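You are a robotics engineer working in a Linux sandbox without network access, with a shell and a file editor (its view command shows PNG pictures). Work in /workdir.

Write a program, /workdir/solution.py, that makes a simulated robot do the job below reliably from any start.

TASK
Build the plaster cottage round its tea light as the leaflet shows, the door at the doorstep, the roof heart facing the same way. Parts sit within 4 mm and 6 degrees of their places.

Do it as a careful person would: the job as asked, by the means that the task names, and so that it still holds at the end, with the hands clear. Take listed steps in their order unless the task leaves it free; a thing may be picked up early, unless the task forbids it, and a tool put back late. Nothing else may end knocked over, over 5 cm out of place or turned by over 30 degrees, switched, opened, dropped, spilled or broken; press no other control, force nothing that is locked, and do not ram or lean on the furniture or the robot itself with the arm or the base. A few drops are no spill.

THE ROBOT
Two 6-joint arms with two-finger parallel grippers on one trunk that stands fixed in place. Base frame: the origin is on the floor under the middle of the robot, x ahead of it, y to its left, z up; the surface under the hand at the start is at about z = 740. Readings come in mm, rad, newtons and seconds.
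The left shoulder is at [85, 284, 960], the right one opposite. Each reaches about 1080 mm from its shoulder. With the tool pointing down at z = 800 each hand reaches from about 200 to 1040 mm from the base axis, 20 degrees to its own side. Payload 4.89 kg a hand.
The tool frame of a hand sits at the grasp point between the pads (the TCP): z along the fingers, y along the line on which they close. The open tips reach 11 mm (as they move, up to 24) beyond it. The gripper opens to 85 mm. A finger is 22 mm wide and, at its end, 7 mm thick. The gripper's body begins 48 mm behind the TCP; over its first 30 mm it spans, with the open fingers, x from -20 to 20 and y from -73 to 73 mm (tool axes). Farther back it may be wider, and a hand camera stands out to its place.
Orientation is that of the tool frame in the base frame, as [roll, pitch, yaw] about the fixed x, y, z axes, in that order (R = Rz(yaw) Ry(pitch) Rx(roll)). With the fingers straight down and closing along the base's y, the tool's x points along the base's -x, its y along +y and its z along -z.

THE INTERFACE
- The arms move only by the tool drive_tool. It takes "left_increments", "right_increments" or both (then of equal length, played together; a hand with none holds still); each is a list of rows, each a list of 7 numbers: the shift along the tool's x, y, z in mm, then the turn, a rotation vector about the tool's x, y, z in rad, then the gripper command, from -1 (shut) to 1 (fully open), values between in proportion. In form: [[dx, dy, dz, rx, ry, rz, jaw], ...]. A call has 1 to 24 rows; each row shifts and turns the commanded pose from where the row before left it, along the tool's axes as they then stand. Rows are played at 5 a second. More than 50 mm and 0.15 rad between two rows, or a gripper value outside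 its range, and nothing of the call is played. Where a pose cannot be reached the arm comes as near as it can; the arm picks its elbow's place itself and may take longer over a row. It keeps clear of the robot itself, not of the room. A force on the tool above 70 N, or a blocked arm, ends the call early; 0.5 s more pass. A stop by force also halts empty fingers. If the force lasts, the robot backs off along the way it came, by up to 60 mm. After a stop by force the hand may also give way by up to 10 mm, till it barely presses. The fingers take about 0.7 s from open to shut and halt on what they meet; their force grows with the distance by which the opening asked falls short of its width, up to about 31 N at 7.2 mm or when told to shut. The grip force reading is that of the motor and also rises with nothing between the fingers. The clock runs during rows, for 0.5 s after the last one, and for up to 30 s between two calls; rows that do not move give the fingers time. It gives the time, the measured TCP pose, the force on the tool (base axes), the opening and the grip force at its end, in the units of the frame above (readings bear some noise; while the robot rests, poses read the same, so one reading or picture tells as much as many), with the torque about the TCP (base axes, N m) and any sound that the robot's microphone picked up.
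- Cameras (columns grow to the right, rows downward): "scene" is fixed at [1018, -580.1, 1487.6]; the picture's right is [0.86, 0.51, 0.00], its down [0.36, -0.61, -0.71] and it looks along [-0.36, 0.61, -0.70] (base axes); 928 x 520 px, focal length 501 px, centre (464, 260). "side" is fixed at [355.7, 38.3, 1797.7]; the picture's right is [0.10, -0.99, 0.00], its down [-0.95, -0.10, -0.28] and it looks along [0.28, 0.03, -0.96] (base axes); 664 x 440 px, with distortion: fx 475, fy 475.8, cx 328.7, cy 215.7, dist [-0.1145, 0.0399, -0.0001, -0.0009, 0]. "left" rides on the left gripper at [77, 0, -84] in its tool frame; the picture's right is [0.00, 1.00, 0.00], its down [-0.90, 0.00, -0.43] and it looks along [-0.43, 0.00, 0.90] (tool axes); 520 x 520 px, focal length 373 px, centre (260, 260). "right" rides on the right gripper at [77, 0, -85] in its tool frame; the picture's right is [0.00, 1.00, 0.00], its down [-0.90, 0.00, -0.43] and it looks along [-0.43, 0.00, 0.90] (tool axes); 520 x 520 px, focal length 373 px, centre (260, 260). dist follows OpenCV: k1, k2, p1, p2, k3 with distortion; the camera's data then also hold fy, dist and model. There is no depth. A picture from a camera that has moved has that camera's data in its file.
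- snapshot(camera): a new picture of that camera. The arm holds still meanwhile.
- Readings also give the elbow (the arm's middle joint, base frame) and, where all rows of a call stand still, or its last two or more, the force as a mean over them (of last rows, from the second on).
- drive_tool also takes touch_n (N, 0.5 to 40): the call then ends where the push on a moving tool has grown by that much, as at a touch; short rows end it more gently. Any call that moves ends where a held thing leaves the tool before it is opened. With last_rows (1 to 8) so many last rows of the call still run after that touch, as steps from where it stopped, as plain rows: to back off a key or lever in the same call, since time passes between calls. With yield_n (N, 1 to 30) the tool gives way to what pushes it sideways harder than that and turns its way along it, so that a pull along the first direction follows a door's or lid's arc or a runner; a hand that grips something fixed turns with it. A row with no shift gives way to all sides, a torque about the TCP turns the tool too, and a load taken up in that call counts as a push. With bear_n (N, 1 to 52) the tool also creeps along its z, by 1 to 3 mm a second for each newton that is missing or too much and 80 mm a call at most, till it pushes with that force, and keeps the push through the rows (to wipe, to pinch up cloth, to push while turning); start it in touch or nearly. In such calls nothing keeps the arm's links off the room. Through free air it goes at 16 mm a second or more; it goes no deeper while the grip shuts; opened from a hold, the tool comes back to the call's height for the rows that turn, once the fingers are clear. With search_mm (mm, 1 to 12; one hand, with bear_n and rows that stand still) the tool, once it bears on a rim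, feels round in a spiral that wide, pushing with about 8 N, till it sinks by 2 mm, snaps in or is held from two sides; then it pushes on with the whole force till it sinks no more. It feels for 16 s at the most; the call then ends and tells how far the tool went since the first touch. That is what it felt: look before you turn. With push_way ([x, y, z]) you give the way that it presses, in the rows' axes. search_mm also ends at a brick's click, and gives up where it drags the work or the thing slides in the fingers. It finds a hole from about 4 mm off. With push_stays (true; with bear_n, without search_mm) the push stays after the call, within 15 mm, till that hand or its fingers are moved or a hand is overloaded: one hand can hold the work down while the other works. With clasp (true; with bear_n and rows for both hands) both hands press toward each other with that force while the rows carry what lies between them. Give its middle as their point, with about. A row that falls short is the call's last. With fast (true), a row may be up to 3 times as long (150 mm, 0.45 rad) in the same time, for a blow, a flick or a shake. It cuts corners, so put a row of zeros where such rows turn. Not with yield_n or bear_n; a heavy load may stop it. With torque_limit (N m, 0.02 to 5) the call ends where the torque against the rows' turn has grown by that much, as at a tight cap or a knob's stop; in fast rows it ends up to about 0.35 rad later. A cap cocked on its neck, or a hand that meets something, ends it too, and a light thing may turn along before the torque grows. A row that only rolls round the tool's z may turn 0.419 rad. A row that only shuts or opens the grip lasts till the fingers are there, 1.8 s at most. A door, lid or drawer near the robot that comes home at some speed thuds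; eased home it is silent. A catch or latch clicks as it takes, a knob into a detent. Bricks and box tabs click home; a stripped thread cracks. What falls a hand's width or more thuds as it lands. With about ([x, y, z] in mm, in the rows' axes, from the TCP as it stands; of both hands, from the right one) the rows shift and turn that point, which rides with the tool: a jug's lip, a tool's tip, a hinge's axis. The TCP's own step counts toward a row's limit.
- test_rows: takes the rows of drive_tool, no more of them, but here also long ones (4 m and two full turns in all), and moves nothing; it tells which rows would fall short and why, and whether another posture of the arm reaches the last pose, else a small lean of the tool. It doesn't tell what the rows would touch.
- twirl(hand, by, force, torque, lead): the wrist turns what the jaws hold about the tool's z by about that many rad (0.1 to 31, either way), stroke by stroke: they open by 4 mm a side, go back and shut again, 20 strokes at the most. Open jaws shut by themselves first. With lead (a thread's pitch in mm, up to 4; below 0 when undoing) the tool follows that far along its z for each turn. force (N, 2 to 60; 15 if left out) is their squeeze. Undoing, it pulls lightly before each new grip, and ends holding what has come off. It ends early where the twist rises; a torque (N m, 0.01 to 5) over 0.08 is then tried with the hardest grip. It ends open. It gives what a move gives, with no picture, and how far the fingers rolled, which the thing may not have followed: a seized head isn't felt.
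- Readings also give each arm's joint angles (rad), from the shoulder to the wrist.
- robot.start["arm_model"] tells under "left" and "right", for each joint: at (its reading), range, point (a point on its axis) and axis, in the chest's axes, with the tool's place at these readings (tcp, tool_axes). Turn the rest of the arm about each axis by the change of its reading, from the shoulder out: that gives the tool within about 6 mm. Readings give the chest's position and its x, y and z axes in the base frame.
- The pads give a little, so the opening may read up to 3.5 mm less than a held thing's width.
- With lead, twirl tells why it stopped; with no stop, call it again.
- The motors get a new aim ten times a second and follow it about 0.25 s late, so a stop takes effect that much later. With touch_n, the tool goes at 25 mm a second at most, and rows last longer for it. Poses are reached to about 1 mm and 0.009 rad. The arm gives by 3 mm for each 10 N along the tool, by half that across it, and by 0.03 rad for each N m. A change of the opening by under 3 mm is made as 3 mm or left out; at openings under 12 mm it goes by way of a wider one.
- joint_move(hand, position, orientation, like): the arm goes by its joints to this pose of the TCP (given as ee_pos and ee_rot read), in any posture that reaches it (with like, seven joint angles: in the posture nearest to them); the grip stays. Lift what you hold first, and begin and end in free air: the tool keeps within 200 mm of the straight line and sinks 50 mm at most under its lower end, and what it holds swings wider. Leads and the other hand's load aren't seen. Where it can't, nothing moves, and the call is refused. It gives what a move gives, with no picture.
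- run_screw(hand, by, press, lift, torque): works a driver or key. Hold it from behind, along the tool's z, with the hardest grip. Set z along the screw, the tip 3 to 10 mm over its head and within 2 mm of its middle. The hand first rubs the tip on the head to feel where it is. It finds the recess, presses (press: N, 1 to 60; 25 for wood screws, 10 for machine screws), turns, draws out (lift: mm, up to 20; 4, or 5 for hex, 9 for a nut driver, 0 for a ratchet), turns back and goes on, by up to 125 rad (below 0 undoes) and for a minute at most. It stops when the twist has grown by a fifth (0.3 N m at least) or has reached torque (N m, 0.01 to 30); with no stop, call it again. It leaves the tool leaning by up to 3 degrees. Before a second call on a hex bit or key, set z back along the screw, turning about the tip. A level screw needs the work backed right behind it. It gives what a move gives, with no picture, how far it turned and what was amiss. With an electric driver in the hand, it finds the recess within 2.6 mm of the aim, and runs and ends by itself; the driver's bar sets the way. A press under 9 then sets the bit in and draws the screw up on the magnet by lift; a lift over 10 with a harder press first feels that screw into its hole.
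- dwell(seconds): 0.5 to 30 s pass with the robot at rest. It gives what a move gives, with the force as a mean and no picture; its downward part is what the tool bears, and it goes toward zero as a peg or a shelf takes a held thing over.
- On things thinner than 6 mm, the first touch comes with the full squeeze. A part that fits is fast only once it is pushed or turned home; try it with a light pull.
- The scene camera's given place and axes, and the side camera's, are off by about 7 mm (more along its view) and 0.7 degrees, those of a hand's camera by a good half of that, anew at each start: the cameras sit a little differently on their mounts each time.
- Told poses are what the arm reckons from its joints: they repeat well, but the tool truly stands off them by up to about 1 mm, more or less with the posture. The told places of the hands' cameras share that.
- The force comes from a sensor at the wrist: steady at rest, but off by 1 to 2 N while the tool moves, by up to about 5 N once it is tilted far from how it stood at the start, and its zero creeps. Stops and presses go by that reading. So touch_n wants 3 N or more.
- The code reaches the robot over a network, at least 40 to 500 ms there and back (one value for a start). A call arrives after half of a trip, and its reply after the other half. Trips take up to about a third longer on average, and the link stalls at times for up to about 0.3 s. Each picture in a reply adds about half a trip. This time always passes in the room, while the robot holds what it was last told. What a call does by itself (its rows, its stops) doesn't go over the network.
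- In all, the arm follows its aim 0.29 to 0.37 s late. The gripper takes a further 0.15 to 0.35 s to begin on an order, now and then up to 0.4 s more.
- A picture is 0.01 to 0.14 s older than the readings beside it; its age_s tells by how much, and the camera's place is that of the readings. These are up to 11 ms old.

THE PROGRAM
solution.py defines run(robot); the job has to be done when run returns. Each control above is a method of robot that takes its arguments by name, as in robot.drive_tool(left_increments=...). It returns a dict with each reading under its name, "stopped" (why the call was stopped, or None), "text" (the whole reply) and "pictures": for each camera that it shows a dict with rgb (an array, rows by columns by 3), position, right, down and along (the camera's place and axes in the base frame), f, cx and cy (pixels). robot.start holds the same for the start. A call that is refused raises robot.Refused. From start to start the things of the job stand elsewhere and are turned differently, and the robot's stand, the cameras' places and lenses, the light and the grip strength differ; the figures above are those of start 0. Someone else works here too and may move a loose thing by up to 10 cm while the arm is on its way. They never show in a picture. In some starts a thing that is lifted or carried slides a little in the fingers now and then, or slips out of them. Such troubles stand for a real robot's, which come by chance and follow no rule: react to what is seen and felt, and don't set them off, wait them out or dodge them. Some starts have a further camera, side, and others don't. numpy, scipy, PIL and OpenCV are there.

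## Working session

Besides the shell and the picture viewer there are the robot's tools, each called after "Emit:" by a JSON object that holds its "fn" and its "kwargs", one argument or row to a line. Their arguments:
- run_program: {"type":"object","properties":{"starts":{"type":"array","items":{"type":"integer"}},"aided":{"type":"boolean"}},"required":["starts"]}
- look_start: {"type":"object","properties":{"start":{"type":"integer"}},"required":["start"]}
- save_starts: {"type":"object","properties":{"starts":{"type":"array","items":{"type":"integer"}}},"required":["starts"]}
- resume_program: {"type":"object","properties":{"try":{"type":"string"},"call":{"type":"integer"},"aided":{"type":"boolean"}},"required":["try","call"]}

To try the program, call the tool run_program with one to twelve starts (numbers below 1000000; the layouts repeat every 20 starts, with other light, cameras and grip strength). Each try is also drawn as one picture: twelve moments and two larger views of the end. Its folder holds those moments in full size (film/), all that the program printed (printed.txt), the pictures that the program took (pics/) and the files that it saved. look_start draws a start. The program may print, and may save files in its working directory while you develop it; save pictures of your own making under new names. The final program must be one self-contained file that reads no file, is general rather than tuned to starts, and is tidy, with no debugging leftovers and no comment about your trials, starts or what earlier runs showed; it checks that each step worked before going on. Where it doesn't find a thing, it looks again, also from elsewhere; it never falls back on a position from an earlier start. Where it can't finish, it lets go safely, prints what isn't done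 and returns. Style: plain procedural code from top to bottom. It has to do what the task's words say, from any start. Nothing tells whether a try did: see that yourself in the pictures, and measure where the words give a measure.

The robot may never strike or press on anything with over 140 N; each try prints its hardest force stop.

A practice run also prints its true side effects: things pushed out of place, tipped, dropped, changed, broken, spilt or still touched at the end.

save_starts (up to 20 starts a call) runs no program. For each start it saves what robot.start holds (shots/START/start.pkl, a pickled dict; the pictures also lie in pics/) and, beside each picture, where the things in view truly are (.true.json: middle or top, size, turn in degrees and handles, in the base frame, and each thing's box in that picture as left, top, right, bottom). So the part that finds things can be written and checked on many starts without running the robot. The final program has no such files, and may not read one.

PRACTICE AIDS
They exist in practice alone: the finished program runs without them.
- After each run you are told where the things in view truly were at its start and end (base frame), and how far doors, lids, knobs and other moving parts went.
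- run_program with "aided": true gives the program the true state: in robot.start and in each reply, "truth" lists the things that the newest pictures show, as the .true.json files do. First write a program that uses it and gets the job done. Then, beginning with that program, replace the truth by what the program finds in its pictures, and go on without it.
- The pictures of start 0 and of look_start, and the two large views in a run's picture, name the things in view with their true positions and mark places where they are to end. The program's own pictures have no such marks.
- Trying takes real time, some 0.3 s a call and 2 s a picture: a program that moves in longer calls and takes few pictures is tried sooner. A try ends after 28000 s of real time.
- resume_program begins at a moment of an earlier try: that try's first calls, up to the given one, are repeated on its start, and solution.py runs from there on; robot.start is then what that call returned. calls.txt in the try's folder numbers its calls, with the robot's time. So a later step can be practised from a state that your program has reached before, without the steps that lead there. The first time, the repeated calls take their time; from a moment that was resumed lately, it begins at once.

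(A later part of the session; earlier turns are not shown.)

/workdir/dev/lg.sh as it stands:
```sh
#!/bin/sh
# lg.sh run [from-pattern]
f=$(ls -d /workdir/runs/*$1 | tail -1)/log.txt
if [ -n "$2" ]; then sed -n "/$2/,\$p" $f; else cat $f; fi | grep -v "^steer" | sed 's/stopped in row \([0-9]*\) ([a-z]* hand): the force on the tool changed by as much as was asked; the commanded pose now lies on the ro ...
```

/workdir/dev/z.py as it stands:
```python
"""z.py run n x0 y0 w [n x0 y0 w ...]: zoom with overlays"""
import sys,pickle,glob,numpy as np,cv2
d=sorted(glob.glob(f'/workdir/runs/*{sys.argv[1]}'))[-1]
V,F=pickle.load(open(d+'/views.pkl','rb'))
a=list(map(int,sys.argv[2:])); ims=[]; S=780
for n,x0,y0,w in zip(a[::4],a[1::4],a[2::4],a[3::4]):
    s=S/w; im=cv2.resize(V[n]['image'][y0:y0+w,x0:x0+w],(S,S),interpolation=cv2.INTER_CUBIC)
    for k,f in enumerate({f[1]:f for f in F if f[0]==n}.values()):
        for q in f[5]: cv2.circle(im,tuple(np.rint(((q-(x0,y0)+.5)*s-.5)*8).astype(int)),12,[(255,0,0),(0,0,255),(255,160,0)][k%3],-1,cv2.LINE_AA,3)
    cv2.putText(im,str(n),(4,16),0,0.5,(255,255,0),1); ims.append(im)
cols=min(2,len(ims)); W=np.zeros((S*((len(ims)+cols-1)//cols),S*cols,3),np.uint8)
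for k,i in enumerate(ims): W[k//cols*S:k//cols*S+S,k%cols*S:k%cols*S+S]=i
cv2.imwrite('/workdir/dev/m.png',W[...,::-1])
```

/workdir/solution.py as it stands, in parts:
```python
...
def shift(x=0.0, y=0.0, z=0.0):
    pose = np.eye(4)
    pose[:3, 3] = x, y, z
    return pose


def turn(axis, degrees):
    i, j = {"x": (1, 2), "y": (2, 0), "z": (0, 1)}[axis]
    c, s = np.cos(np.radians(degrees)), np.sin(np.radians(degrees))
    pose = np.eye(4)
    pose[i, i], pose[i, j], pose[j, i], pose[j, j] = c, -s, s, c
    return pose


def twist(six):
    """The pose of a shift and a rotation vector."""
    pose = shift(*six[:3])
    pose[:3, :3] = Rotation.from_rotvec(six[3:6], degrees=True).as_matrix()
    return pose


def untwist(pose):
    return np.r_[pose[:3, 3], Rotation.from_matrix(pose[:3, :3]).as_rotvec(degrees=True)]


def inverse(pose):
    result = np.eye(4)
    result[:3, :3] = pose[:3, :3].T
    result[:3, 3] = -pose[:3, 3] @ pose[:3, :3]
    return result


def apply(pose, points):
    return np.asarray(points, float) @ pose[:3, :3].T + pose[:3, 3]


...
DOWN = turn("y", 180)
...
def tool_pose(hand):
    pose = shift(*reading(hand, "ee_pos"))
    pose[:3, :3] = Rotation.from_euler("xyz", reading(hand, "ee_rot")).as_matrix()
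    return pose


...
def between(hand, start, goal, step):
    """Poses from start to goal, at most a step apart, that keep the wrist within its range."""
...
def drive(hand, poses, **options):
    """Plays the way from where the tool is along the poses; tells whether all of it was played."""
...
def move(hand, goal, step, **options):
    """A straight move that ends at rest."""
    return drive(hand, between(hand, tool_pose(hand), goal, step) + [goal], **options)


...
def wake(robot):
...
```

View /workdir/runs/016_start7/film.png

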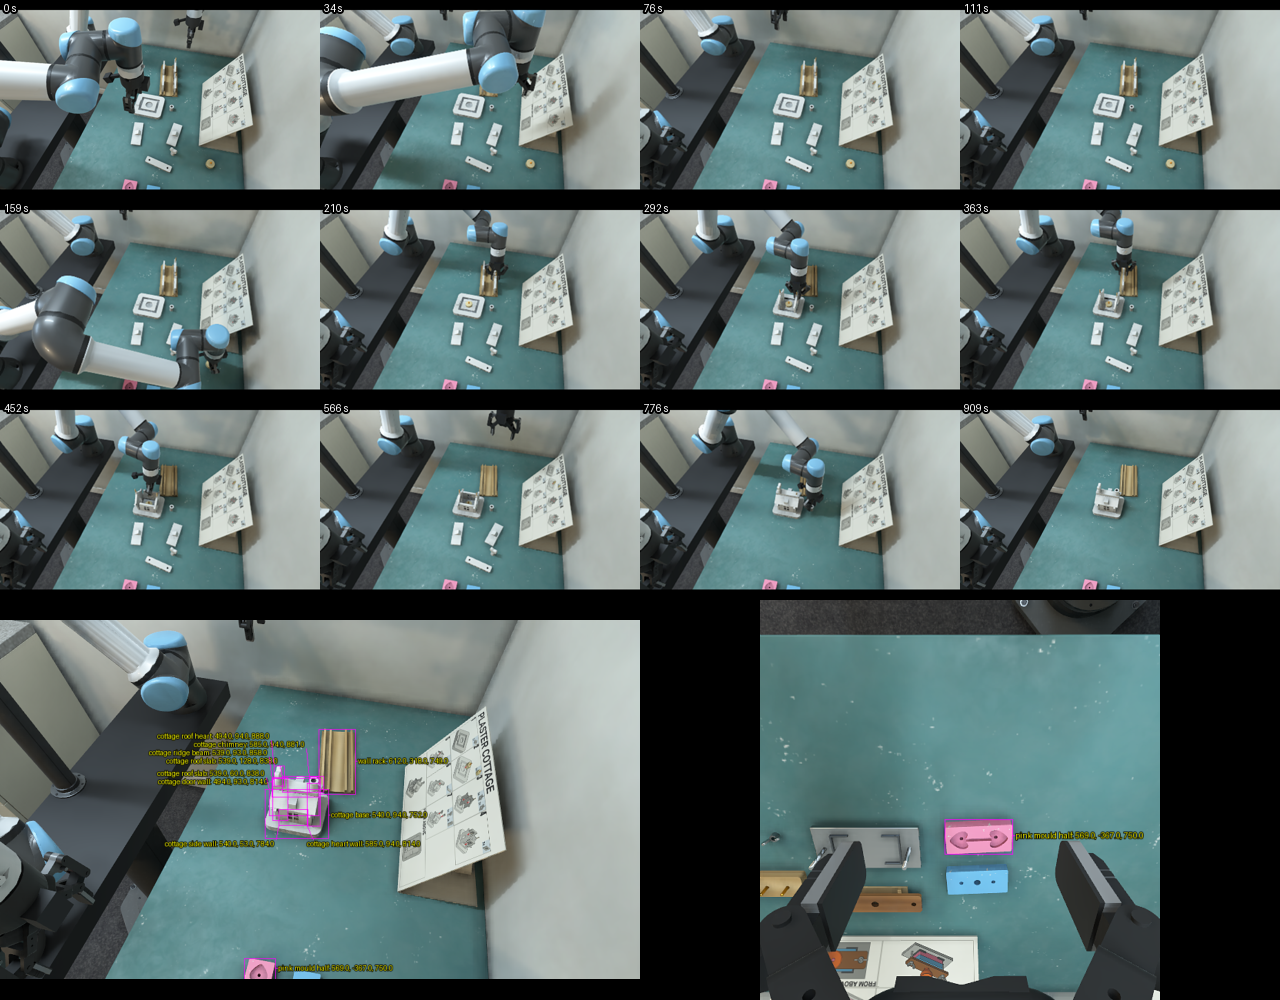

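```bash
cd /workdir; dev/lg.sh 016_start2 "=== tea" | grep -v "^stopped right touch\|^stopped left touch"
```

```text
===== tea light 129.1
v20 c54 pick light left 0.98 [ 0.54 -0.31 0. 0. 0. 0.85]
gripped 37.1 17.0 [ 0. -0.2 0.2] [ 2.74 0. 32.29 -14.12 0. -179.45]
v21 c59 held 0.88 [-1.45 -0.61 -0.34 0.03 -2.18 0.01] 37.1 17.0
v22 c62 held 0.91 [-1.74 -0.66 -0.73 0.05 -2.28 0.03] 37.1 17.1
cottage 0.97 [-0.38 -0.17 0.23 0. 0. 0.04] 740.23
v23 c65 held 0.93 [-1.55 -0.66 -0.53 0.09 -2.31 0.04] 37.1 16.8
cottage 0.96 [-0.06 0.14 -0.09 0. 0. 0. ] 740.14
lowered 7.75 [ 0.8 -0.2 -0.3] [-0.05 0. 0.01] [ 0.53 -0.1 7.75 0.62 -0.52 -104.96]
v24 c70 held 0.92 [-1.53 -0.66 -0.5 0.12 -2.23 0.06] 37.1 17.3
cottage 0.95 [ 0.26 0.14 -0.05 0. 0. -0.01] 740.09
lowered 6.91 [ 0.6 -0.9 -0.7] [ 0.04 -0.05 0.01] [ -0.14 0.34 6.91 -0.22 0.19 -104.91]
v25 c81 held 0.93 [-1.55 -0.66 -0.53 0.14 -2.25 0.06] 37.1 16.8
cottage 0.96 [-0.21 -0.17 -0.07 0. 0. -0.01] 740.02
lowered 6.69 [-0.7 0.4 -0.6] [-0.08 -0.12 0. ] [ -0.6 1.26 6.69 0.34 0.19 -105.19]
v26 c89 held 0.94 [-1.43 -0.65 -0.48 0.14 -2.48 0.06] 37.1 17.1
cottage 0.96 [-0.1 0.05 0.19 0. 0. 0.03] 740.21
lowered 8.1 [ 0. 0.3 -0.1] [-0.04 0.01 0.01] [ -0.18 -1.03 8.1 0.02 -0.48 -104.76]
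v27 c99 held 0.94 [-1.31 -0.64 -0.34 0.14 -2.75 0.06] 37.1 17.5
cottage 0.96 [ 0.07 0.18 -0.05 0. 0. -0.01] 740.16
lowered 0.43 [-0.1 0.2 0. ] [-0.05 -0.03 0. ] [ 0.8 0.34 0.43 -0.12 -0.16 -105.21]
v28 c105 cottage 0.99 [ 0.1 -0.37 -0.11 0. 0. -0.01] 740.05
inspect tea light 0.95 [ 0.31 -0.61 0. 0. 0. 0.16]
===== door wall 227.8
v29 c107 pick door wall left 0.99 [-0.69 -0.13 0. 0. 0. 0.1 ]
gripped 10.1 21.5 [-0.6 0.6 0.1] [ 11.68 0. 85.62 -14.12 0. -179.45]
v30 c113 held 0.97 [-0.9 -0.16 1.16 0.47 -0.06 0.45] 10.1 21.5
v31 c116 held 0.94 [-0.87 -0.17 0.87 0.48 -0.26 0.5 ] 10.1 21.7
cottage 0.96 [ 0.28 -0.36 -0.05 0. 0. -0. ] 740.01
v32 c118 held 0.97 [-0.35 -0.18 0.91 0.48 -0.54 0.47] 10.1 22.1
cottage 0.98 [ 0.02 0.3 -0.15 0. 0. 0. ] 739.86
lowered 1.11 [-0.8 1. -0.1] [-0.16 -0.07 0.01] [ 0.67 0.31 1.11 0.33 0.01 -179.89]
v33 c127 cottage 0.98 [-0.45 -0.1 0. 0. 0. 0.04] 739.86
inspect door wall 0.97 [-0.03 0.53 0. 0. 0. -0.2 ]
===== heart wall 266.1
v34 c129 pick heart wall left 0.99 [ 0.7 -0.09 0. 0. 0. 0.13]
gripped 10.1 21.3 [-1.1 0.7 0.7] [-11.68 0. 85.62 0. -9. 0. ]
v35 c133 held 0.94 [-1.62 0.19 0.74 -0.45 1.76 0.4 ] 10.1 21.3
v36 c136 held 0.86 [ 0.94 0.38 0.75 -0.33 0.3 0.31] 10.1 21.6
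cottage 0.92 [ 0.28 -0.28 0.52 0. 0. -0.1 ] 740.38
v37 c138 held 0.98 [-0.25 0.22 0.79 -0.43 0.97 0.28] 10.1 21.3
cottage 0.88 [ 0.05 -0.13 0.14 0. 0. -0.01] 740.52
lowered 6.23 [-0.7 1.4 0.6] [-0.05 -0.11 0.02] [ 0.51 0.11 6.23 0.16 -0.24 -0.27]
v38 c148 held 0.94 [-1.94 0.04 0.68 -0.52 2. 0.26] 10.1 21.0
cottage 0.89 [-0.17 0.23 0.14 0. 0. -0.01] 740.66
lowered 5.73 [-0.4 1. 0.9] [-0.03 -0.05 -0.02] [-0.45 0.37 5.73 0.46 -0.01 0.26]
v39 c156 held 0.93 [-3.12 -0.12 0.6 -0.62 2.75 0.27] 10.1 21.5
cottage 0.9 [-0.09 0.02 -0.34 0. 0. -0.03] 740.31
lowered 9.77 [-0.6 0.1 -0.3] [ 0.04 -0.01 0.01] [-0.17 0.9 9.77 0.08 0.17 0.24]
v40 c164 held 0.88 [-3.83 0.08 0.05 -0.5 3.37 0.25] 10.1 21.0
cottage 0.87 [ 0.04 -0.17 0.17 0. 0. 0.02] 740.49
lowered 4.39 [0.5 0.8 0.6] [ 0.05 -0.07 0.02] [ 0.1 -0.26 4.39 0.25 -0.02 -0.24]
lowered 2.75 [0.2 0.9 0.6] [ 0.02 -0.05 0. ] [-0.38 0.18 2.75 0.3 -0.25 -0.23]
v41 c176 held 0.95 [ 2.82 0.4 1.23 -0.2 -1.42 0.09] 10.1 21.2
cottage 0.89 [ 0.3 0.06 -0.01 0. 0. 0. ] 740.48
lowered 0.34 [-0.3 0.6 0.2] [-0.07 -0.06 -0.01] [ 1.26 0.3 0.34 0. -0.1 0.21]
v42 c185 cottage 0.94 [-0.45 -0.12 -0.49 0. 0. 0.02] 739.99
inspect heart wall 0.97 [0.02 0.39 0. 0. 0. 0.28]
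===== first side wall 350.1
v43 c187 pick side wall left 1.0 [-0.27 0.07 0. 0. 0. -0.13]
gripped 10.1 21.9 [-0.7 0.5 0.1] [ -0. 0. 66.75 -0. -0. -180. ]
v44 c191 held 0.97 [-0.86 -0.13 0.62 0.34 -0.13 0.12] 10.1 21.9
v45 c194 held 1.0 [-0.84 -0.05 1.19 0.34 -0.34 0.22] 10.1 22.3
cottage 0.93 [ 0.1 0.55 0.45 0. 0. -0.1 ] 740.44
v46 c196 held 0.98 [-1.06 -0.18 0.27 0.31 -0.46 0.18] 10.1 21.9
cottage 0.91 [-0.21 -0.12 -0.19 0. 0. -0.01] 740.25
v47 c206 held 0.99 [-2.04 -0.26 -0.24 0.32 0.59 0.02] 10.1 22.0
cottage 0.88 [ 0.07 0.06 -0.02 0. 0. 0.09] 740.23
lowered -0.09 [-0.5 0.4 0.1] [-0.05 -0.08 -0.01] [ -0.27 -0.16 -0.09 0.02 0.09 -179.76]
v48 c214 cottage 0.9 [-0.31 -0.23 0.11 0. 0. -0.09] 740.34
inspect first side wall 1.0 [-1.05 -0.17 0. 0. 0. 0.29]
===== second side wall 399.1
v49 c216 pick side wall left 1.0 [ 0.36 -0.22 0. 0. 0. -0.11]
gripped 10.1 21.4 [-0.3 0.3 0.1] [-0. 0. 66.75 0. -0. 0. ]
v50 c221 held 0.99 [ 1.17 0.52 0.36 0.12 0.17 -0.26] 10.1 21.4
v51 c224 held 1.0 [1.31 0.49 0.14 0.09 0.52 0.09] 10.1 22.2
cottage 0.91 [ 0.32 0.06 -0.3 0. 0. 0.01] 740.04
v52 c229 held 1.0 [ 1.66 0.69 -0.2 0.19 0.42 0.07] 10.1 22.0
cottage 0.91 [-0.05 0.1 -0.13 0. 0. -0.05] 739.91
v53 c237 held 0.97 [ 3.31 0.81 -1.02 0.18 -1.07 -0.08] 10.1 22.0
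cottage 0.86 [-0.13 -0.03 -0.2 0. 0. 0.3 ] 739.71
lowered 7.1 [ 0.3 -0.2 0.3] [-0.05 -0.11 -0.04] [ -0.23 -0.72 7.1 -0.21 0.22 179.82]
v54 c245 held 0.97 [ 3.75 0.83 -1.38 0.17 -1.28 -0.03] 10.1 21.9
cottage 0.49 [0.17 0.11 0.15 0. 0. 0.08] 739.86
Traceback (most recent call last):
 File "solution.py", line 1117, in run
 _run(Spy(robot))
 ~~~~^^^^^^^^^^^^
 File "solution.py", line 1070, in run
 if attempt(step):
 ~~~~~~~^^^^^^
 File "solution.py", line 1055, in attempt
 raise SystemError("insert failed")
SystemError: insert failed

end 448.3
```

```bash
cd /workdir; dev/lg.sh 016_start1 "=== tea" | grep -v "^stopped right touch\|^stopped left touch" | grep -v "^cottage 0.[89]"
```

```text
===== tea light 137.2
v20 c51 pick light right 0.95 [-0.2 0.39 0. 0. 0. 0.07]
gripped 37.7 19.0 [0.6 0.2 0.4] [-0. 0. 32.51 0. -0. 0. ]
v21 c55 held 0.91 [ 1.09 -0.83 -0.83 0. 2.04 -0.02] 37.7 19.0
v22 c58 held 0.86 [ 1.37 -0.9 -1.21 0.01 1.77 -0.02] 37.7 18.4
v23 c61 held 0.92 [ 1.09 -0.85 -0.82 0.06 1.98 -0.06] 37.7 18.6
lowered 7.66 [0.8 0.5 0.1] [ 0.03 -0.01 0. ] [ -0.27 0.33 7.66 0.47 0.02 105.25]
v24 c69 held 0.91 [ 0.75 -0.83 -0.72 0.02 3.41 -0.07] 37.7 18.4
lowered 7.28 [1.1 1.4 0.2] [-0.07 -0.02 -0.01] [ -0.11 0.45 7.28 0.19 -0.66 104.98]
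v25 c76 held 0.92 [ 0.48 -0.87 -0.84 -0.05 5.38 -0.08] 37.7 18.3
lowered -0.44 [0.5 0.6 1.7] [-0.06 0.02 0. ] [ -0.28 1.12 -0.44 -0.04 -0.07 104.58]
v26 c84 cottage 0.98 [-0.12 -0.02 0.14 0. 0. 0.04] 739.95
inspect tea light 0.93 [ 0.49 -0.48 0. 0. 0. 0.06]
===== door wall 209.8
v27 c88 pick door wall left 0.95 [ 0.28 -0.11 0. 0. 0. -0.03]
gripped 9.9 19.4 [-0.7 0.4 -0.2] [-11.68 0. 85.62 0. -9. 0. ]
v28 c92 held 0.99 [ 1.79 -0.05 0.28 0.4 -0.33 0.02] 9.9 19.4
v29 c95 held 0.86 [ 1.06 -0.19 0.5 0.34 0.11 0.33] 9.9 19.1
v30 c98 held 0.97 [-1.12 -0.26 0.61 0.28 1.39 0.32] 9.9 19.8
lowered 8.11 [-0.2 -0.1 -0.9] [0.03 0. 0. ] [-0.24 -0.25 8.11 0.08 -0.1 -0.06]
v31 c104 held 0.99 [ 0.55 -0.59 0.85 -0.07 0.38 0.39] 9.9 19.8
lowered 8.36 [-0.5 -0.6 -0.2] [0.03 0.02 0.02] [ 0.93 0.06 8.36 -0.16 -0.02 0.17]
v32 c109 held 0.98 [-1.7 -0.77 0.66 -0.19 1.9 0.42] 9.9 19.6
lowered 9.26 [-0.2 -0.7 0.1] [-0.04 -0.05 0. ] [0.12 0.72 9.26 0.01 0.07 0.17]
v33 c117 held 0.98 [-0.34 -0.7 0.71 -0.15 1.22 0.32] 9.9 19.8
lowered 1.02 [-0.3 -1. 0.5] [-0.03 0.01 0.01] [ 0.93 -0.33 1.02 0.16 -0.27 0.14]
v34 c126 cottage 0.95 [-0.05 -0.05 0.17 0. 0. -0.01] 739.98
inspect door wall 0.96 [0.7 0.67 0. 0. 0. 0.04]
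===== heart wall 286.4
v35 c128 pick heart wall left 0.97 [ 0.37 -0.16 0. 0. 0. -0.09]
gripped 9.9 19.7 [-0.4 0.2 0.1] [-11.68 0. 85.62 0. -9. 0. ]
v36 c133 held 0.98 [ 1.08 -0.14 0.52 0.36 0.04 0.06] 9.9 19.7
v37 c136 held 0.87 [ 1.72 -0.32 -0.89 0.28 0.15 0.29] 9.9 19.8
v38 c139 held 0.9 [-0.44 -0.27 -2.06 0.24 1.8 0.32] 9.9 19.4
lowered -2.08 [-0.3 -0.2 0.7] [ 0.02 -0.07 0.02] [-0.02 -0.47 -2.08 -0.07 0.31 0.17]
v39 c148 cottage 0.9 [ 0.07 -0.11 -0.3 0. 0. 0.03] 740.15
inspect heart wall 0.97 [ 0.4 0.37 0. 0. 0. -0.26]
===== first side wall 331.4
v40 c150 pick side wall left 1.0 [ 0.09 -0.14 0. 0. 0. 0.08]
gripped 9.9 19.6 [0. 0. 0.1] [-0. 0. 66.75 0. -0. 0. ]
v41 c156 held 0.99 [ 1.54 -0.1 -0.05 0.47 -0.05 0.25] 9.9 19.6
v42 c160 held 0.91 [ 1.24 -0.11 -0.04 0.51 0.21 0.31] 9.9 19.4
v43 c164 held 0.92 [ 1.13 -0.14 0.06 0.5 0.21 0.31] 9.9 20.2
v44 c168 held 0.9 [ 1.76 -0.07 -0.17 0.51 -0.16 0.13] 9.9 19.7
lowered -0.47 [ 0.2 -0.1 0.7] [0.05 0.05 0.02] [ 0.37 0.06 -0.47 0.02 -0.16 -0.21]
v45 c174 cottage 0.87 [ 0.15 -0.04 0.06 0. 0. 0. ] 740.25
inspect first side wall 0.98 [-0.75 -0.6 0. 0. 0. -0.28]
===== second side wall 385.4
v46 c176 pick side wall left 1.0 [ 0.03 -0.47 0. 0. 0. 0.16]
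gripped 9.9 19.7 [ 0.1 -0.1 0.4] [-0. 0. 66.75 0. -0. 0. ]
v47 c180 held 0.98 [ 2.37 -0.31 -0.4 0.23 -0.74 -0.01] 9.9 19.7
v48 c183 held 0.91 [ 1.75 -0.48 -0.25 0.14 0.19 0.06] 9.9 19.3
v49 c188 held 0.93 [ 1.54 -0.55 -0.08 0.13 0.27 0.19] 9.9 19.7
v50 c192 held 0.99 [ 3.19 -0.48 -0.81 0.12 -1.26 0.1 ] 9.9 19.4
lowered -0.32 [ 0.1 -0.5 0.1] [ 0.02 -0.04 0.02] [ 0.11 -0.65 -0.32 0.01 0.24 179.91]
v51 c198 cottage 0.83 [ 0.19 0.15 0.33 0. 0. -0.09] 740.2
inspect second side wall 1.0 [ 1.55 -0.41 0. 0. 0. -0.04]
===== first roof slab 433.2
v52 c203 pick slab right 0.99 [ 0.07 -0.1 0. 0. 0. 0.22]
gripped 22.1 18.9 [-0.3 0.9 -0.3] [ 1.88 0. 38.69 14.12 -0. -179.45]
v53 c207 held 0.97 [-2.49 0.6 -0.18 0.1 1.18 -0.31] 22.1 18.9
v54 c210 held 0.94 [-2.5 0.61 -0.23 0.07 0.88 -0.35] 22.1 18.8
v55 c212 held 0.95 [-2.47 0.63 -0.2 0.05 0.9 -0.35] 22.1 19.0
lowered 1.69 [-0.7 0.3 1.7] [-0.01 -0.1 -0.06] [-2.04 -0.17 0.63 0.24 0.28 0.06]
v56 c218 cottage 0.9 [ 0.57 -0.08 -0.11 0. 0. 0.31] 739.86
inspect first roof slab 0.99 [-0.22 -0.62 -0. -0. -0. 0.03]
===== second roof slab 477.9
v57 c223 pick slab left 0.83 [ 1.66 0.29 0. 0. 0. -0.27]
gripped 22.1 18.6 [ 0.3 0. -0.1] [ 1.88 0. 38.69 14.12 -0. -179.45]
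v58 c227 held 0.92 [-0.56 0.62 -0.18 0.1 0.93 0.05] 22.1 18.6
v59 c230 held 0.92 [-0.48 0.7 -0.23 0.05 0.16 0.06] 22.1 19.1
cottage 0.79 [-1.16 -1.09 0.41 0. 0. -0.17] 740.27
v60 c235 held 0.95 [-0.41 0.73 -0.23 -0.03 0.08 0.1 ] 22.1 19.5
cottage 0.75 [0.1 0.41 0.22 0. 0. 0.06] 740.49
lowered 1.04 [-0.2 -0.7 0.9] [ 0.13 -0.01 0.07] [-0.23 -0.33 1.11 -0.15 0.09 0.14]
v61 c242 cottage 0.82 [ 0.19 -0.17 0.24 0. 0. 0.09] 740.73
inspect second roof slab 0.97 [ 0.1 -1.69 -0.03 0. 0. -0.02]
===== ridge beam 532.8
v62 c247 pick beam right 1.0 [-0.01 0.08 0. 0. 0. 0.07]
gripped 27.9 18.8 [-0.4 0.2 0.7] [-0. -0. 26.04 0. -0. 90. ]
v63 c251 held 0.99 [ 0.9 -0.42 0.16 -0.03 -0.02 0.09] 27.9 18.8
v64 c254 held 0.82 [ 0.93 -0.24 -0.26 0.39 -0.05 0.12] 27.9 18.7
v65 c259 held 0.84 [ 0.97 -0.22 -0.39 0.36 -0.08 0.1 ] 27.9 18.4
cottage 0.7 [ 0.2 1.24 -1.91 0. 0. 0.48] 737.32
lowered 2.99 [-0.6 0.7 0.3] [-0.05 -0.07 0.02] [-0.23 -0.57 2.99 0.3 0.24 0.29]
lowered 3.0 [-0.7 0. 1.1] [ 0.03 -0.09 -0.01] [-0.28 -0.17 2.99 0.01 0.13 -0.11]
v66 c271 held 0.86 [ 0.97 -0.22 -0.34 0.44 -0.12 0.08] 27.9 18.9
cottage 0.39 [-2. 2.47 -2.42 0. 0. -0.3 ] 734.9
Traceback (most recent call last):
 File "solution.py", line 1117, in run
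 _run(Spy(robot))
 ~~~~^^^^^^^^^^^^
 File "solution.py", line 1070, in run
 if attempt(step):
 ~~~~~~~^^^^^^
 File "solution.py", line 1055, in attempt
 raise SystemError("insert failed")
SystemError: insert failed

end 590.4
```

```bash
cd /workdir; dev/lg.sh 016_start3 "=== tea" | grep -v "^stopped right touch\|^stopped left touch"| grep -v "^cottage 0.[89]"
```

```text
===== tea light 131.4
v20 c53 pick light left 0.96 [0. 0.3 0. 0. 0. 1.25]
gripped 38.1 17.8 [ 0.3 -0.2 0.7] [-0. 0. 32.51 0. -0. 0. ]
v21 c57 held 0.87 [ 1.02 0.59 -0.99 -0.02 1.73 -0.01] 38.1 17.8
v22 c60 held 0.87 [ 1.15 0.57 -1.26 -0.1 1.93 0.01] 38.1 17.7
v23 c65 held 0.86 [ 0.96 0.64 -1.05 -0.07 1.87 0.01] 38.1 17.7
lowered -0.87 [0.2 0.3 0.9] [-0.01 0.1 0. ] [-0.04 0.49 -0.87 -0.09 0.07 60.34]
v24 c74 cottage 0.99 [-0.21 0.1 -0.24 0. 0. -0.02] 739.94
inspect tea light 0.93 [-0.35 -0.68 0. 0. 0. 0.17]
===== door wall 190.9
v25 c76 pick door wall left 0.94 [ 0.56 0.27 0. 0. 0. -0.02]
gripped 10.1 18.4 [0.2 0. 0.6] [-11.68 0. 85.62 0. -9. 0. ]
v26 c80 held 0.98 [ 0.13 0.86 0.39 0.13 -0.38 -0.1 ] 10.1 18.4
v27 c84 held 0.92 [-0.8 0.92 0.43 0.15 0.27 -0.17] 10.1 17.6
v28 c89 held 0.97 [-0.45 1.09 0.1 0.24 0.12 -0. ] 10.1 17.4
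lowered 7.3 [ 0.5 -0.9 -0.2] [ 0.04 -0.03 -0.01] [ 0.63 0.21 7.3 0.03 -0.39 -0.16]
v29 c96 held 0.97 [-0.71 1.03 -0.08 0.13 0.46 0.16] 10.1 18.3
lowered 0.09 [ 0.6 -0.5 0.1] [ 0.07 -0.02 0. ] [ 0.56 0.37 0.09 -0.01 0.06 0. ]
v30 c102 cottage 0.96 [-0.16 -0.06 0.14 0. 0. -0. ] 740.05
inspect door wall 0.94 [-0.2 -0.59 0. 0. 0. -0.32]
===== heart wall 238.4
v31 c105 pick heart wall left 0.98 [-0.66 -0.18 0. 0. 0. -0. ]
gripped 10.1 17.7 [-0.1 0.2 0.5] [ 11.68 0. 85.62 -14.12 0. -179.45]
v32 c109 held 0.98 [ 0.06 -0.65 0.36 0.09 0.45 -0.25] 10.1 17.7
v33 c113 held 0.96 [ 0.81 -0.53 0.28 0.17 -0.14 -0.29] 10.1 17.8
v34 c117 held 0.9 [ 2.18 -0.67 -0.03 0.08 -1.07 -0.08] 10.1 17.9
lowered 0.24 [ 0.1 -0.8 -0.2] [ 0.06 -0.04 0. ] [ 0.34 0.14 0.24 0.21 0.01 -179.92]
v35 c123 cottage 0.91 [-0.01 -0.12 0.02 0. 0. 0.07] 739.97
inspect heart wall 0.92 [ 0.24 -0.79 0. 0. 0. -0.19]
===== first side wall 277.9
v36 c126 pick side wall left 1.0 [-0.31 -0.22 0. 0. 0. 0.11]
gripped 10.1 18.5 [-0.4 -0.1 0.3] [ -0. 0. 66.75 -0. -0. -180. ]
v37 c133 held 0.99 [-0.5 -0.55 -0.68 0.27 -0.01 -0.22] 10.1 18.5
v38 c137 held 0.93 [-1.21 -0.44 -1.25 0.24 0.49 0.02] 10.1 18.8
v39 c139 held 0.94 [-1.15 -0.45 -1.19 0.24 0.46 -0.04] 10.1 18.2
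v40 c143 held 0.92 [-1.75 -0.51 -1.31 0.24 1.36 -0.18] 10.1 18.6
cottage 0.68 [-0.1 -0.07 -0.33 0. 0. 0.14] 739.89
lowered 5.67 [ 1. 0. -0.3] [ 0.02 -0.04 0.01] [ 1.28 -0.48 5.67 0.79 -0.23 -179.81]
v41 c153 held 0.94 [-1.18 -0.51 -0.94 0.24 1.02 -0.17] 10.1 18.2
cottage 0.55 [ 0.07 0.05 0.19 0. 0. -0.11] 740.08
lowered -0.84 [ 0.3 -0.5 0.7] [-0.01 0.02 -0.02] [ 0.45 -0.73 -0.84 -0.53 0.43 179.79]
v42 c159 cottage 0.84 [-0.23 0.13 -0.07 0. 0. -0.06] 740.02
inspect first side wall 1.0 [-1.08 -0.5 0. 0. 0. -0.02]
===== second side wall 339.1
v43 c161 pick side wall left 1.0 [0.41 0.14 0. 0. 0. 0.07]
gripped 10.1 18.0 [0.2 0.2 0.1] [-0. 0. 66.75 0. -0. 0. ]
v44 c165 held 0.99 [ 0.27 0.86 -0.52 0.13 -0.03 -0.03] 10.1 18.0
v45 c168 held 0.98 [ 0.83 0.72 -1.11 0.05 -0.23 0.17] 10.1 18.4
v46 c170 held 0.97 [ 0.85 0.69 -1.17 0.04 -0.23 0.14] 10.1 18.3
v47 c178 held 0.98 [-0.68 0.7 -0.68 0.01 1.19 -0.11] 10.1 18.2
v48 c185 held 1.0 [-0.37 0.7 -0.69 -0.01 0.93 -0.18] 10.1 18.8
cottage 0.78 [ 0.3 0.01 -0.11 0. 0. -0.05] 739.87
lowered -0.66 [-0.2 0.4 0.3] [-0.07 -0.04 0.02] [ -0.88 0.17 -0.66 0.16 -0.16 179.87]
v49 c191 cottage 0.88 [-0.15 -0.01 0.1 0. 0. 0.12] 739.97
inspect second side wall 1.0 [ 0.14 0.41 0. 0. 0. -0.28]
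===== first roof slab 393.4
v50 c196 pick slab right 0.93 [-0.3 -0.23 0. 0. 0. 0.04]
gripped 22.0 17.9 [-0.6 0.1 0.3] [ 1.88 0. 38.69 14.12 -0. -179.45]
v51 c203 held 0.96 [-0.08 -0.65 -0.33 -0.11 0.89 0.24] 22.0 17.9
v52 c206 held 0.95 [-0.11 -0.76 -0.44 -0.03 0.57 0.21] 22.0 17.9
v53 c209 held 0.93 [-0.11 -0.83 -0.47 0.1 0.48 0.18] 22.0 18.2
lowered 2.01 [-1.3 -2.4 -0.3] [ 0.27 -0.12 -0.12] [-1.17 0.42 1.64 0.05 0.26 0.09]
lowered 1.91 [-0.7 -2.5 -0.3] [ 0.28 -0.06 -0.09] [-1.12 0.32 1.55 0.05 0.26 0.09]
v54 c219 cottage 0.9 [0.49 0.14 0.22 0. 0. 0.03] 740.25
inspect first roof slab 0.98 [-0.29 1.05 0. 0. -0. -0.12]
===== second roof slab 444.2
v55 c221 pick slab right 0.99 [-0.17 -0.14 0. 0. 0. -0.07]
gripped 22.0 17.4 [-0.9 -1. -0.2] [ -1.62 0. 39.39 0. -18. 0. ]
v56 c225 held 0.95 [ 0.18 0.86 -0.13 -0.03 -0.04 0.13] 22.0 17.4
v57 c228 held 0.96 [ 0.21 0.9 -0.13 -0.09 0.38 -0.01] 22.0 18.0
v58 c230 held 0.93 [ 0.2 0.91 -0.14 -0.13 0.43 -0.04] 22.0 18.1
lowered -0.4 [-0.4 0.8 0.6] [-0.08 -0.05 0.02] [ 0.66 -0.12 -0.03 -0.07 0.03 -0.16]
v59 c239 cottage 0.87 [0.14 0.31 0.12 0. 0. 0.04] 741.31
inspect second roof slab 0.92 [ 0.78 -1.18 0. 0. -0. -0.11]
===== ridge beam 481.2
v60 c241 pick beam right 1.0 [-0.14 0.35 0. 0. 0. 0.02]
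gripped 28.0 17.8 [-1.1 -0.1 0.9] [-0. -0. 26.04 0. -0. 90. ]
v61 c246 held 0.98 [-0.92 -0.53 0.37 -0.14 0.04 0.25] 28.0 17.8
v62 c249 held 0.75 [-0.86 -0.38 -0.06 0.18 0.03 0.31] 28.0 17.0
v63 c251 held 0.81 [-0.83 -0.39 -0.05 0.14 0.03 0.3 ] 28.0 17.7
lowered -1.27 [-0.8 -0.3 1.4] [ 0.04 -0.13 -0.04] [-0.55 0.12 -1.27 0.03 0.47 -0.2 ]
v64 c260 cottage 0.9 [ 0.03 -0.36 0.76 0. 0. -0.05] 742.5
inspect ridge beam 0.97 [-0.47 -0.43 0. 0. 0. -0.32]
v65 c262 v66 c265 v67 c268 cottage 0.71 [-0.03 1.19 0.69 0. 0. 0.16] 743.18
inspect ridge beam 0.73 [-1.35 1.48 2.08 -3.59 6.42 -0.17]
v68 c271 v69 c274 v70 c277 v71 c280 v72 c282 v73 c284 v74 c286 v75 c288 v76 c290 v77 c293 v78 c295 v79 c297 v80 c299 v81 c301 v82 c303 stock [('leaflet', 980.0, 39.0, 0.82), ('leaflet', 986.0, -623.0, 0.74), ('rack', 624.0, 336.0, 0.93), ('base', 659.0, 44.0, 0.57), ('side wall', 660.0, 5.0, 0.95), ('side wall', 656.0, 82.0
v83 c306 v84 c308 v85 c310 v86 c312 v87 c314 v88 c316 v89 c319 v90 c321 v91 c323 v92 c325 v93 c327 v94 c329 stock [('leaflet', 980.0, 39.0, 0.8), ('leaflet', 986.0, -623.0, 0.77), ('rack', 623.0, 336.0, 0.97), ('base', 659.0, 44.0, 0.59), ('side wall', 660.0, 4.0, 0.95), ('side wall', 656.0, 82.0,
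end 705.7
```

```bash
cd /workdir; python3 dev/z.py 016_start7 26 160 40 240 28 160 40 240 33 160 40 240 37 160 40 240
```

```text
(no output)
```

View /workdir/dev/m.png

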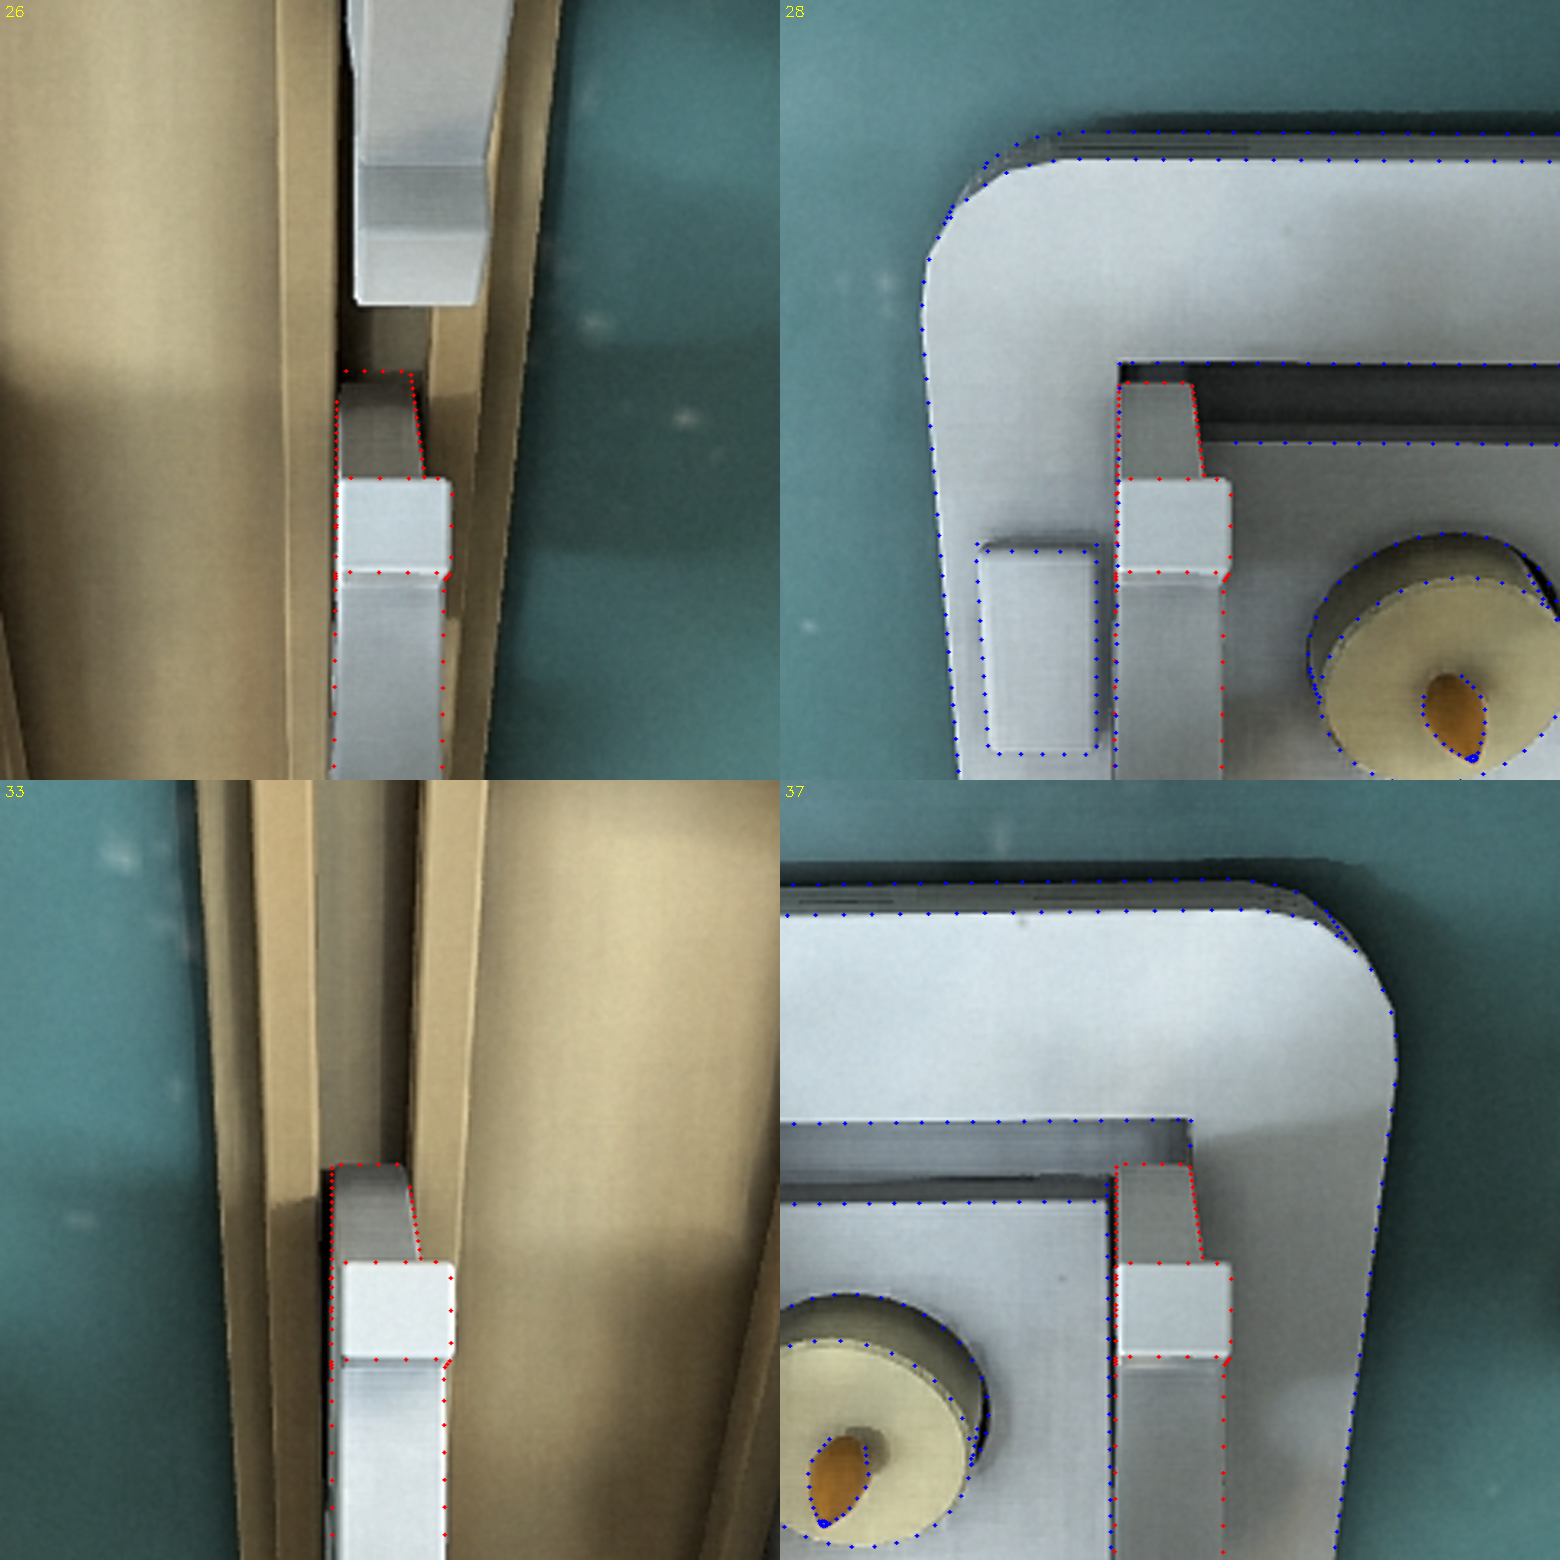

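```bash
cd /workdir; sed -n 76,92p runs/016_start1/calls.txt | cut -c1-420; ls runs/016_start1/pics | head -5; cat dev/e5.py | head -60
```

```text
76 195.1 s snapshot
77 196.7 s drive_tool
78 198.0 s drive_tool
79 199.5 s drive_tool
80 202.5 s drive_tool
81 204.6 s drive_tool
82 207.6 s drive_tool
83 209.8 s drive_tool
84 210.0 s snapshot
85 216.3 s drive_tool
86 219.2 s drive_tool
87 224.6 s drive_tool
88 224.9 s snapshot
89 226.8 s drive_tool
90 230.4 s drive_tool
91 232.8 s drive_tool
92 233.1 s snapshot
000_left.json
000_left.png
000_right.json
000_right.png
000_scene.json
import pickle
def run(robot):
    wake(robot)
    views=[]; truth=[]
    for hand in HANDS: move(hand, shift(z=TABLE+360-AIM[hand][2,3])@AIM[hand], 40)
    for hand in ("right","left"):
        for p in SURVEY[hand]:
            ok=travel(hand,survey_pose(*p)); print(hand,p,ok,apart(tool_pose(hand),AIM[hand]),STATE['reading']['time'],STATE['reading']['stopped'])
            v=take_view(hand); v['image']=v['image'].astype(np.uint8); views.append(v)
    pickle.dump(views,open('views.pkl','wb'))
```

```bash
cd /workdir; cat > dev/e8.py <<'E'
def run(robot):
    wake(robot)
    np.set_printoptions(suppress=True, precision=2, linewidth=200)
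    def err(hand, goal):
        foot = lambda T: apply(T, (0, 0, 86))
        return np.r_[foot(tool_pose(hand)) - foot(goal), untwist(inverse(goal) @ tool_pose(hand))[3:]]
    for hand, (x, y, yaw) in (("left", (620, 60, 80)), ("left", (760, 90, -70))):
        top = shift(x, y, 1000) @ turn("z", yaw) @ turn("y", -9) @ DOWN
        move(hand, top, 40)
        print("pose", x, y, yaw)
        for rep in range(3):
            move(hand, top, 6); move(hand, top, 6); print(" top", err(hand, top))
            start = tool_pose(hand); goal = shift(z=-6) @ start
            move(hand, goal, 0.75, touch_n=4); print("  A one descent", err(hand, goal))
            start = tool_pose(hand); goal = shift(z=-6) @ start
            move(hand, goal, 0.75, touch_n=4); print("  A next descent", err(hand, goal))
            start = tool_pose(hand); goal = shift(z=-3) @ start
            move(hand, goal, 0.75); print("  A short, no touch", err(hand, goal))
        move(hand, top, 6)
        for k in range(8):
            goal = shift(z=-1.5 * (k + 1)) @ top
            move(hand, goal, 0.75, touch_n=4); print("  B steps", err(hand, goal))
        for k in range(4):
            drive(hand, [tool_pose(hand)] * 3); print("  still", err(hand, goal))
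        for k in range(4):
            goal = shift(0.3 * k, 0.5 * k, 0) @ top
            wig = [goal @ twist([a, a, a, 0, 0, a / 2]) for a in (2, -1.5, 1, -0.7, 0.4, -0.2, 0, 0)]
            drive(hand, between(hand, tool_pose(hand), goal, 6) + wig); print("  C dither", err(hand, goal))
E
cat src/[1-3]*.py dev/e8.py | sed '/#DEV/d' > solution.py
```

```text
(no output)
```

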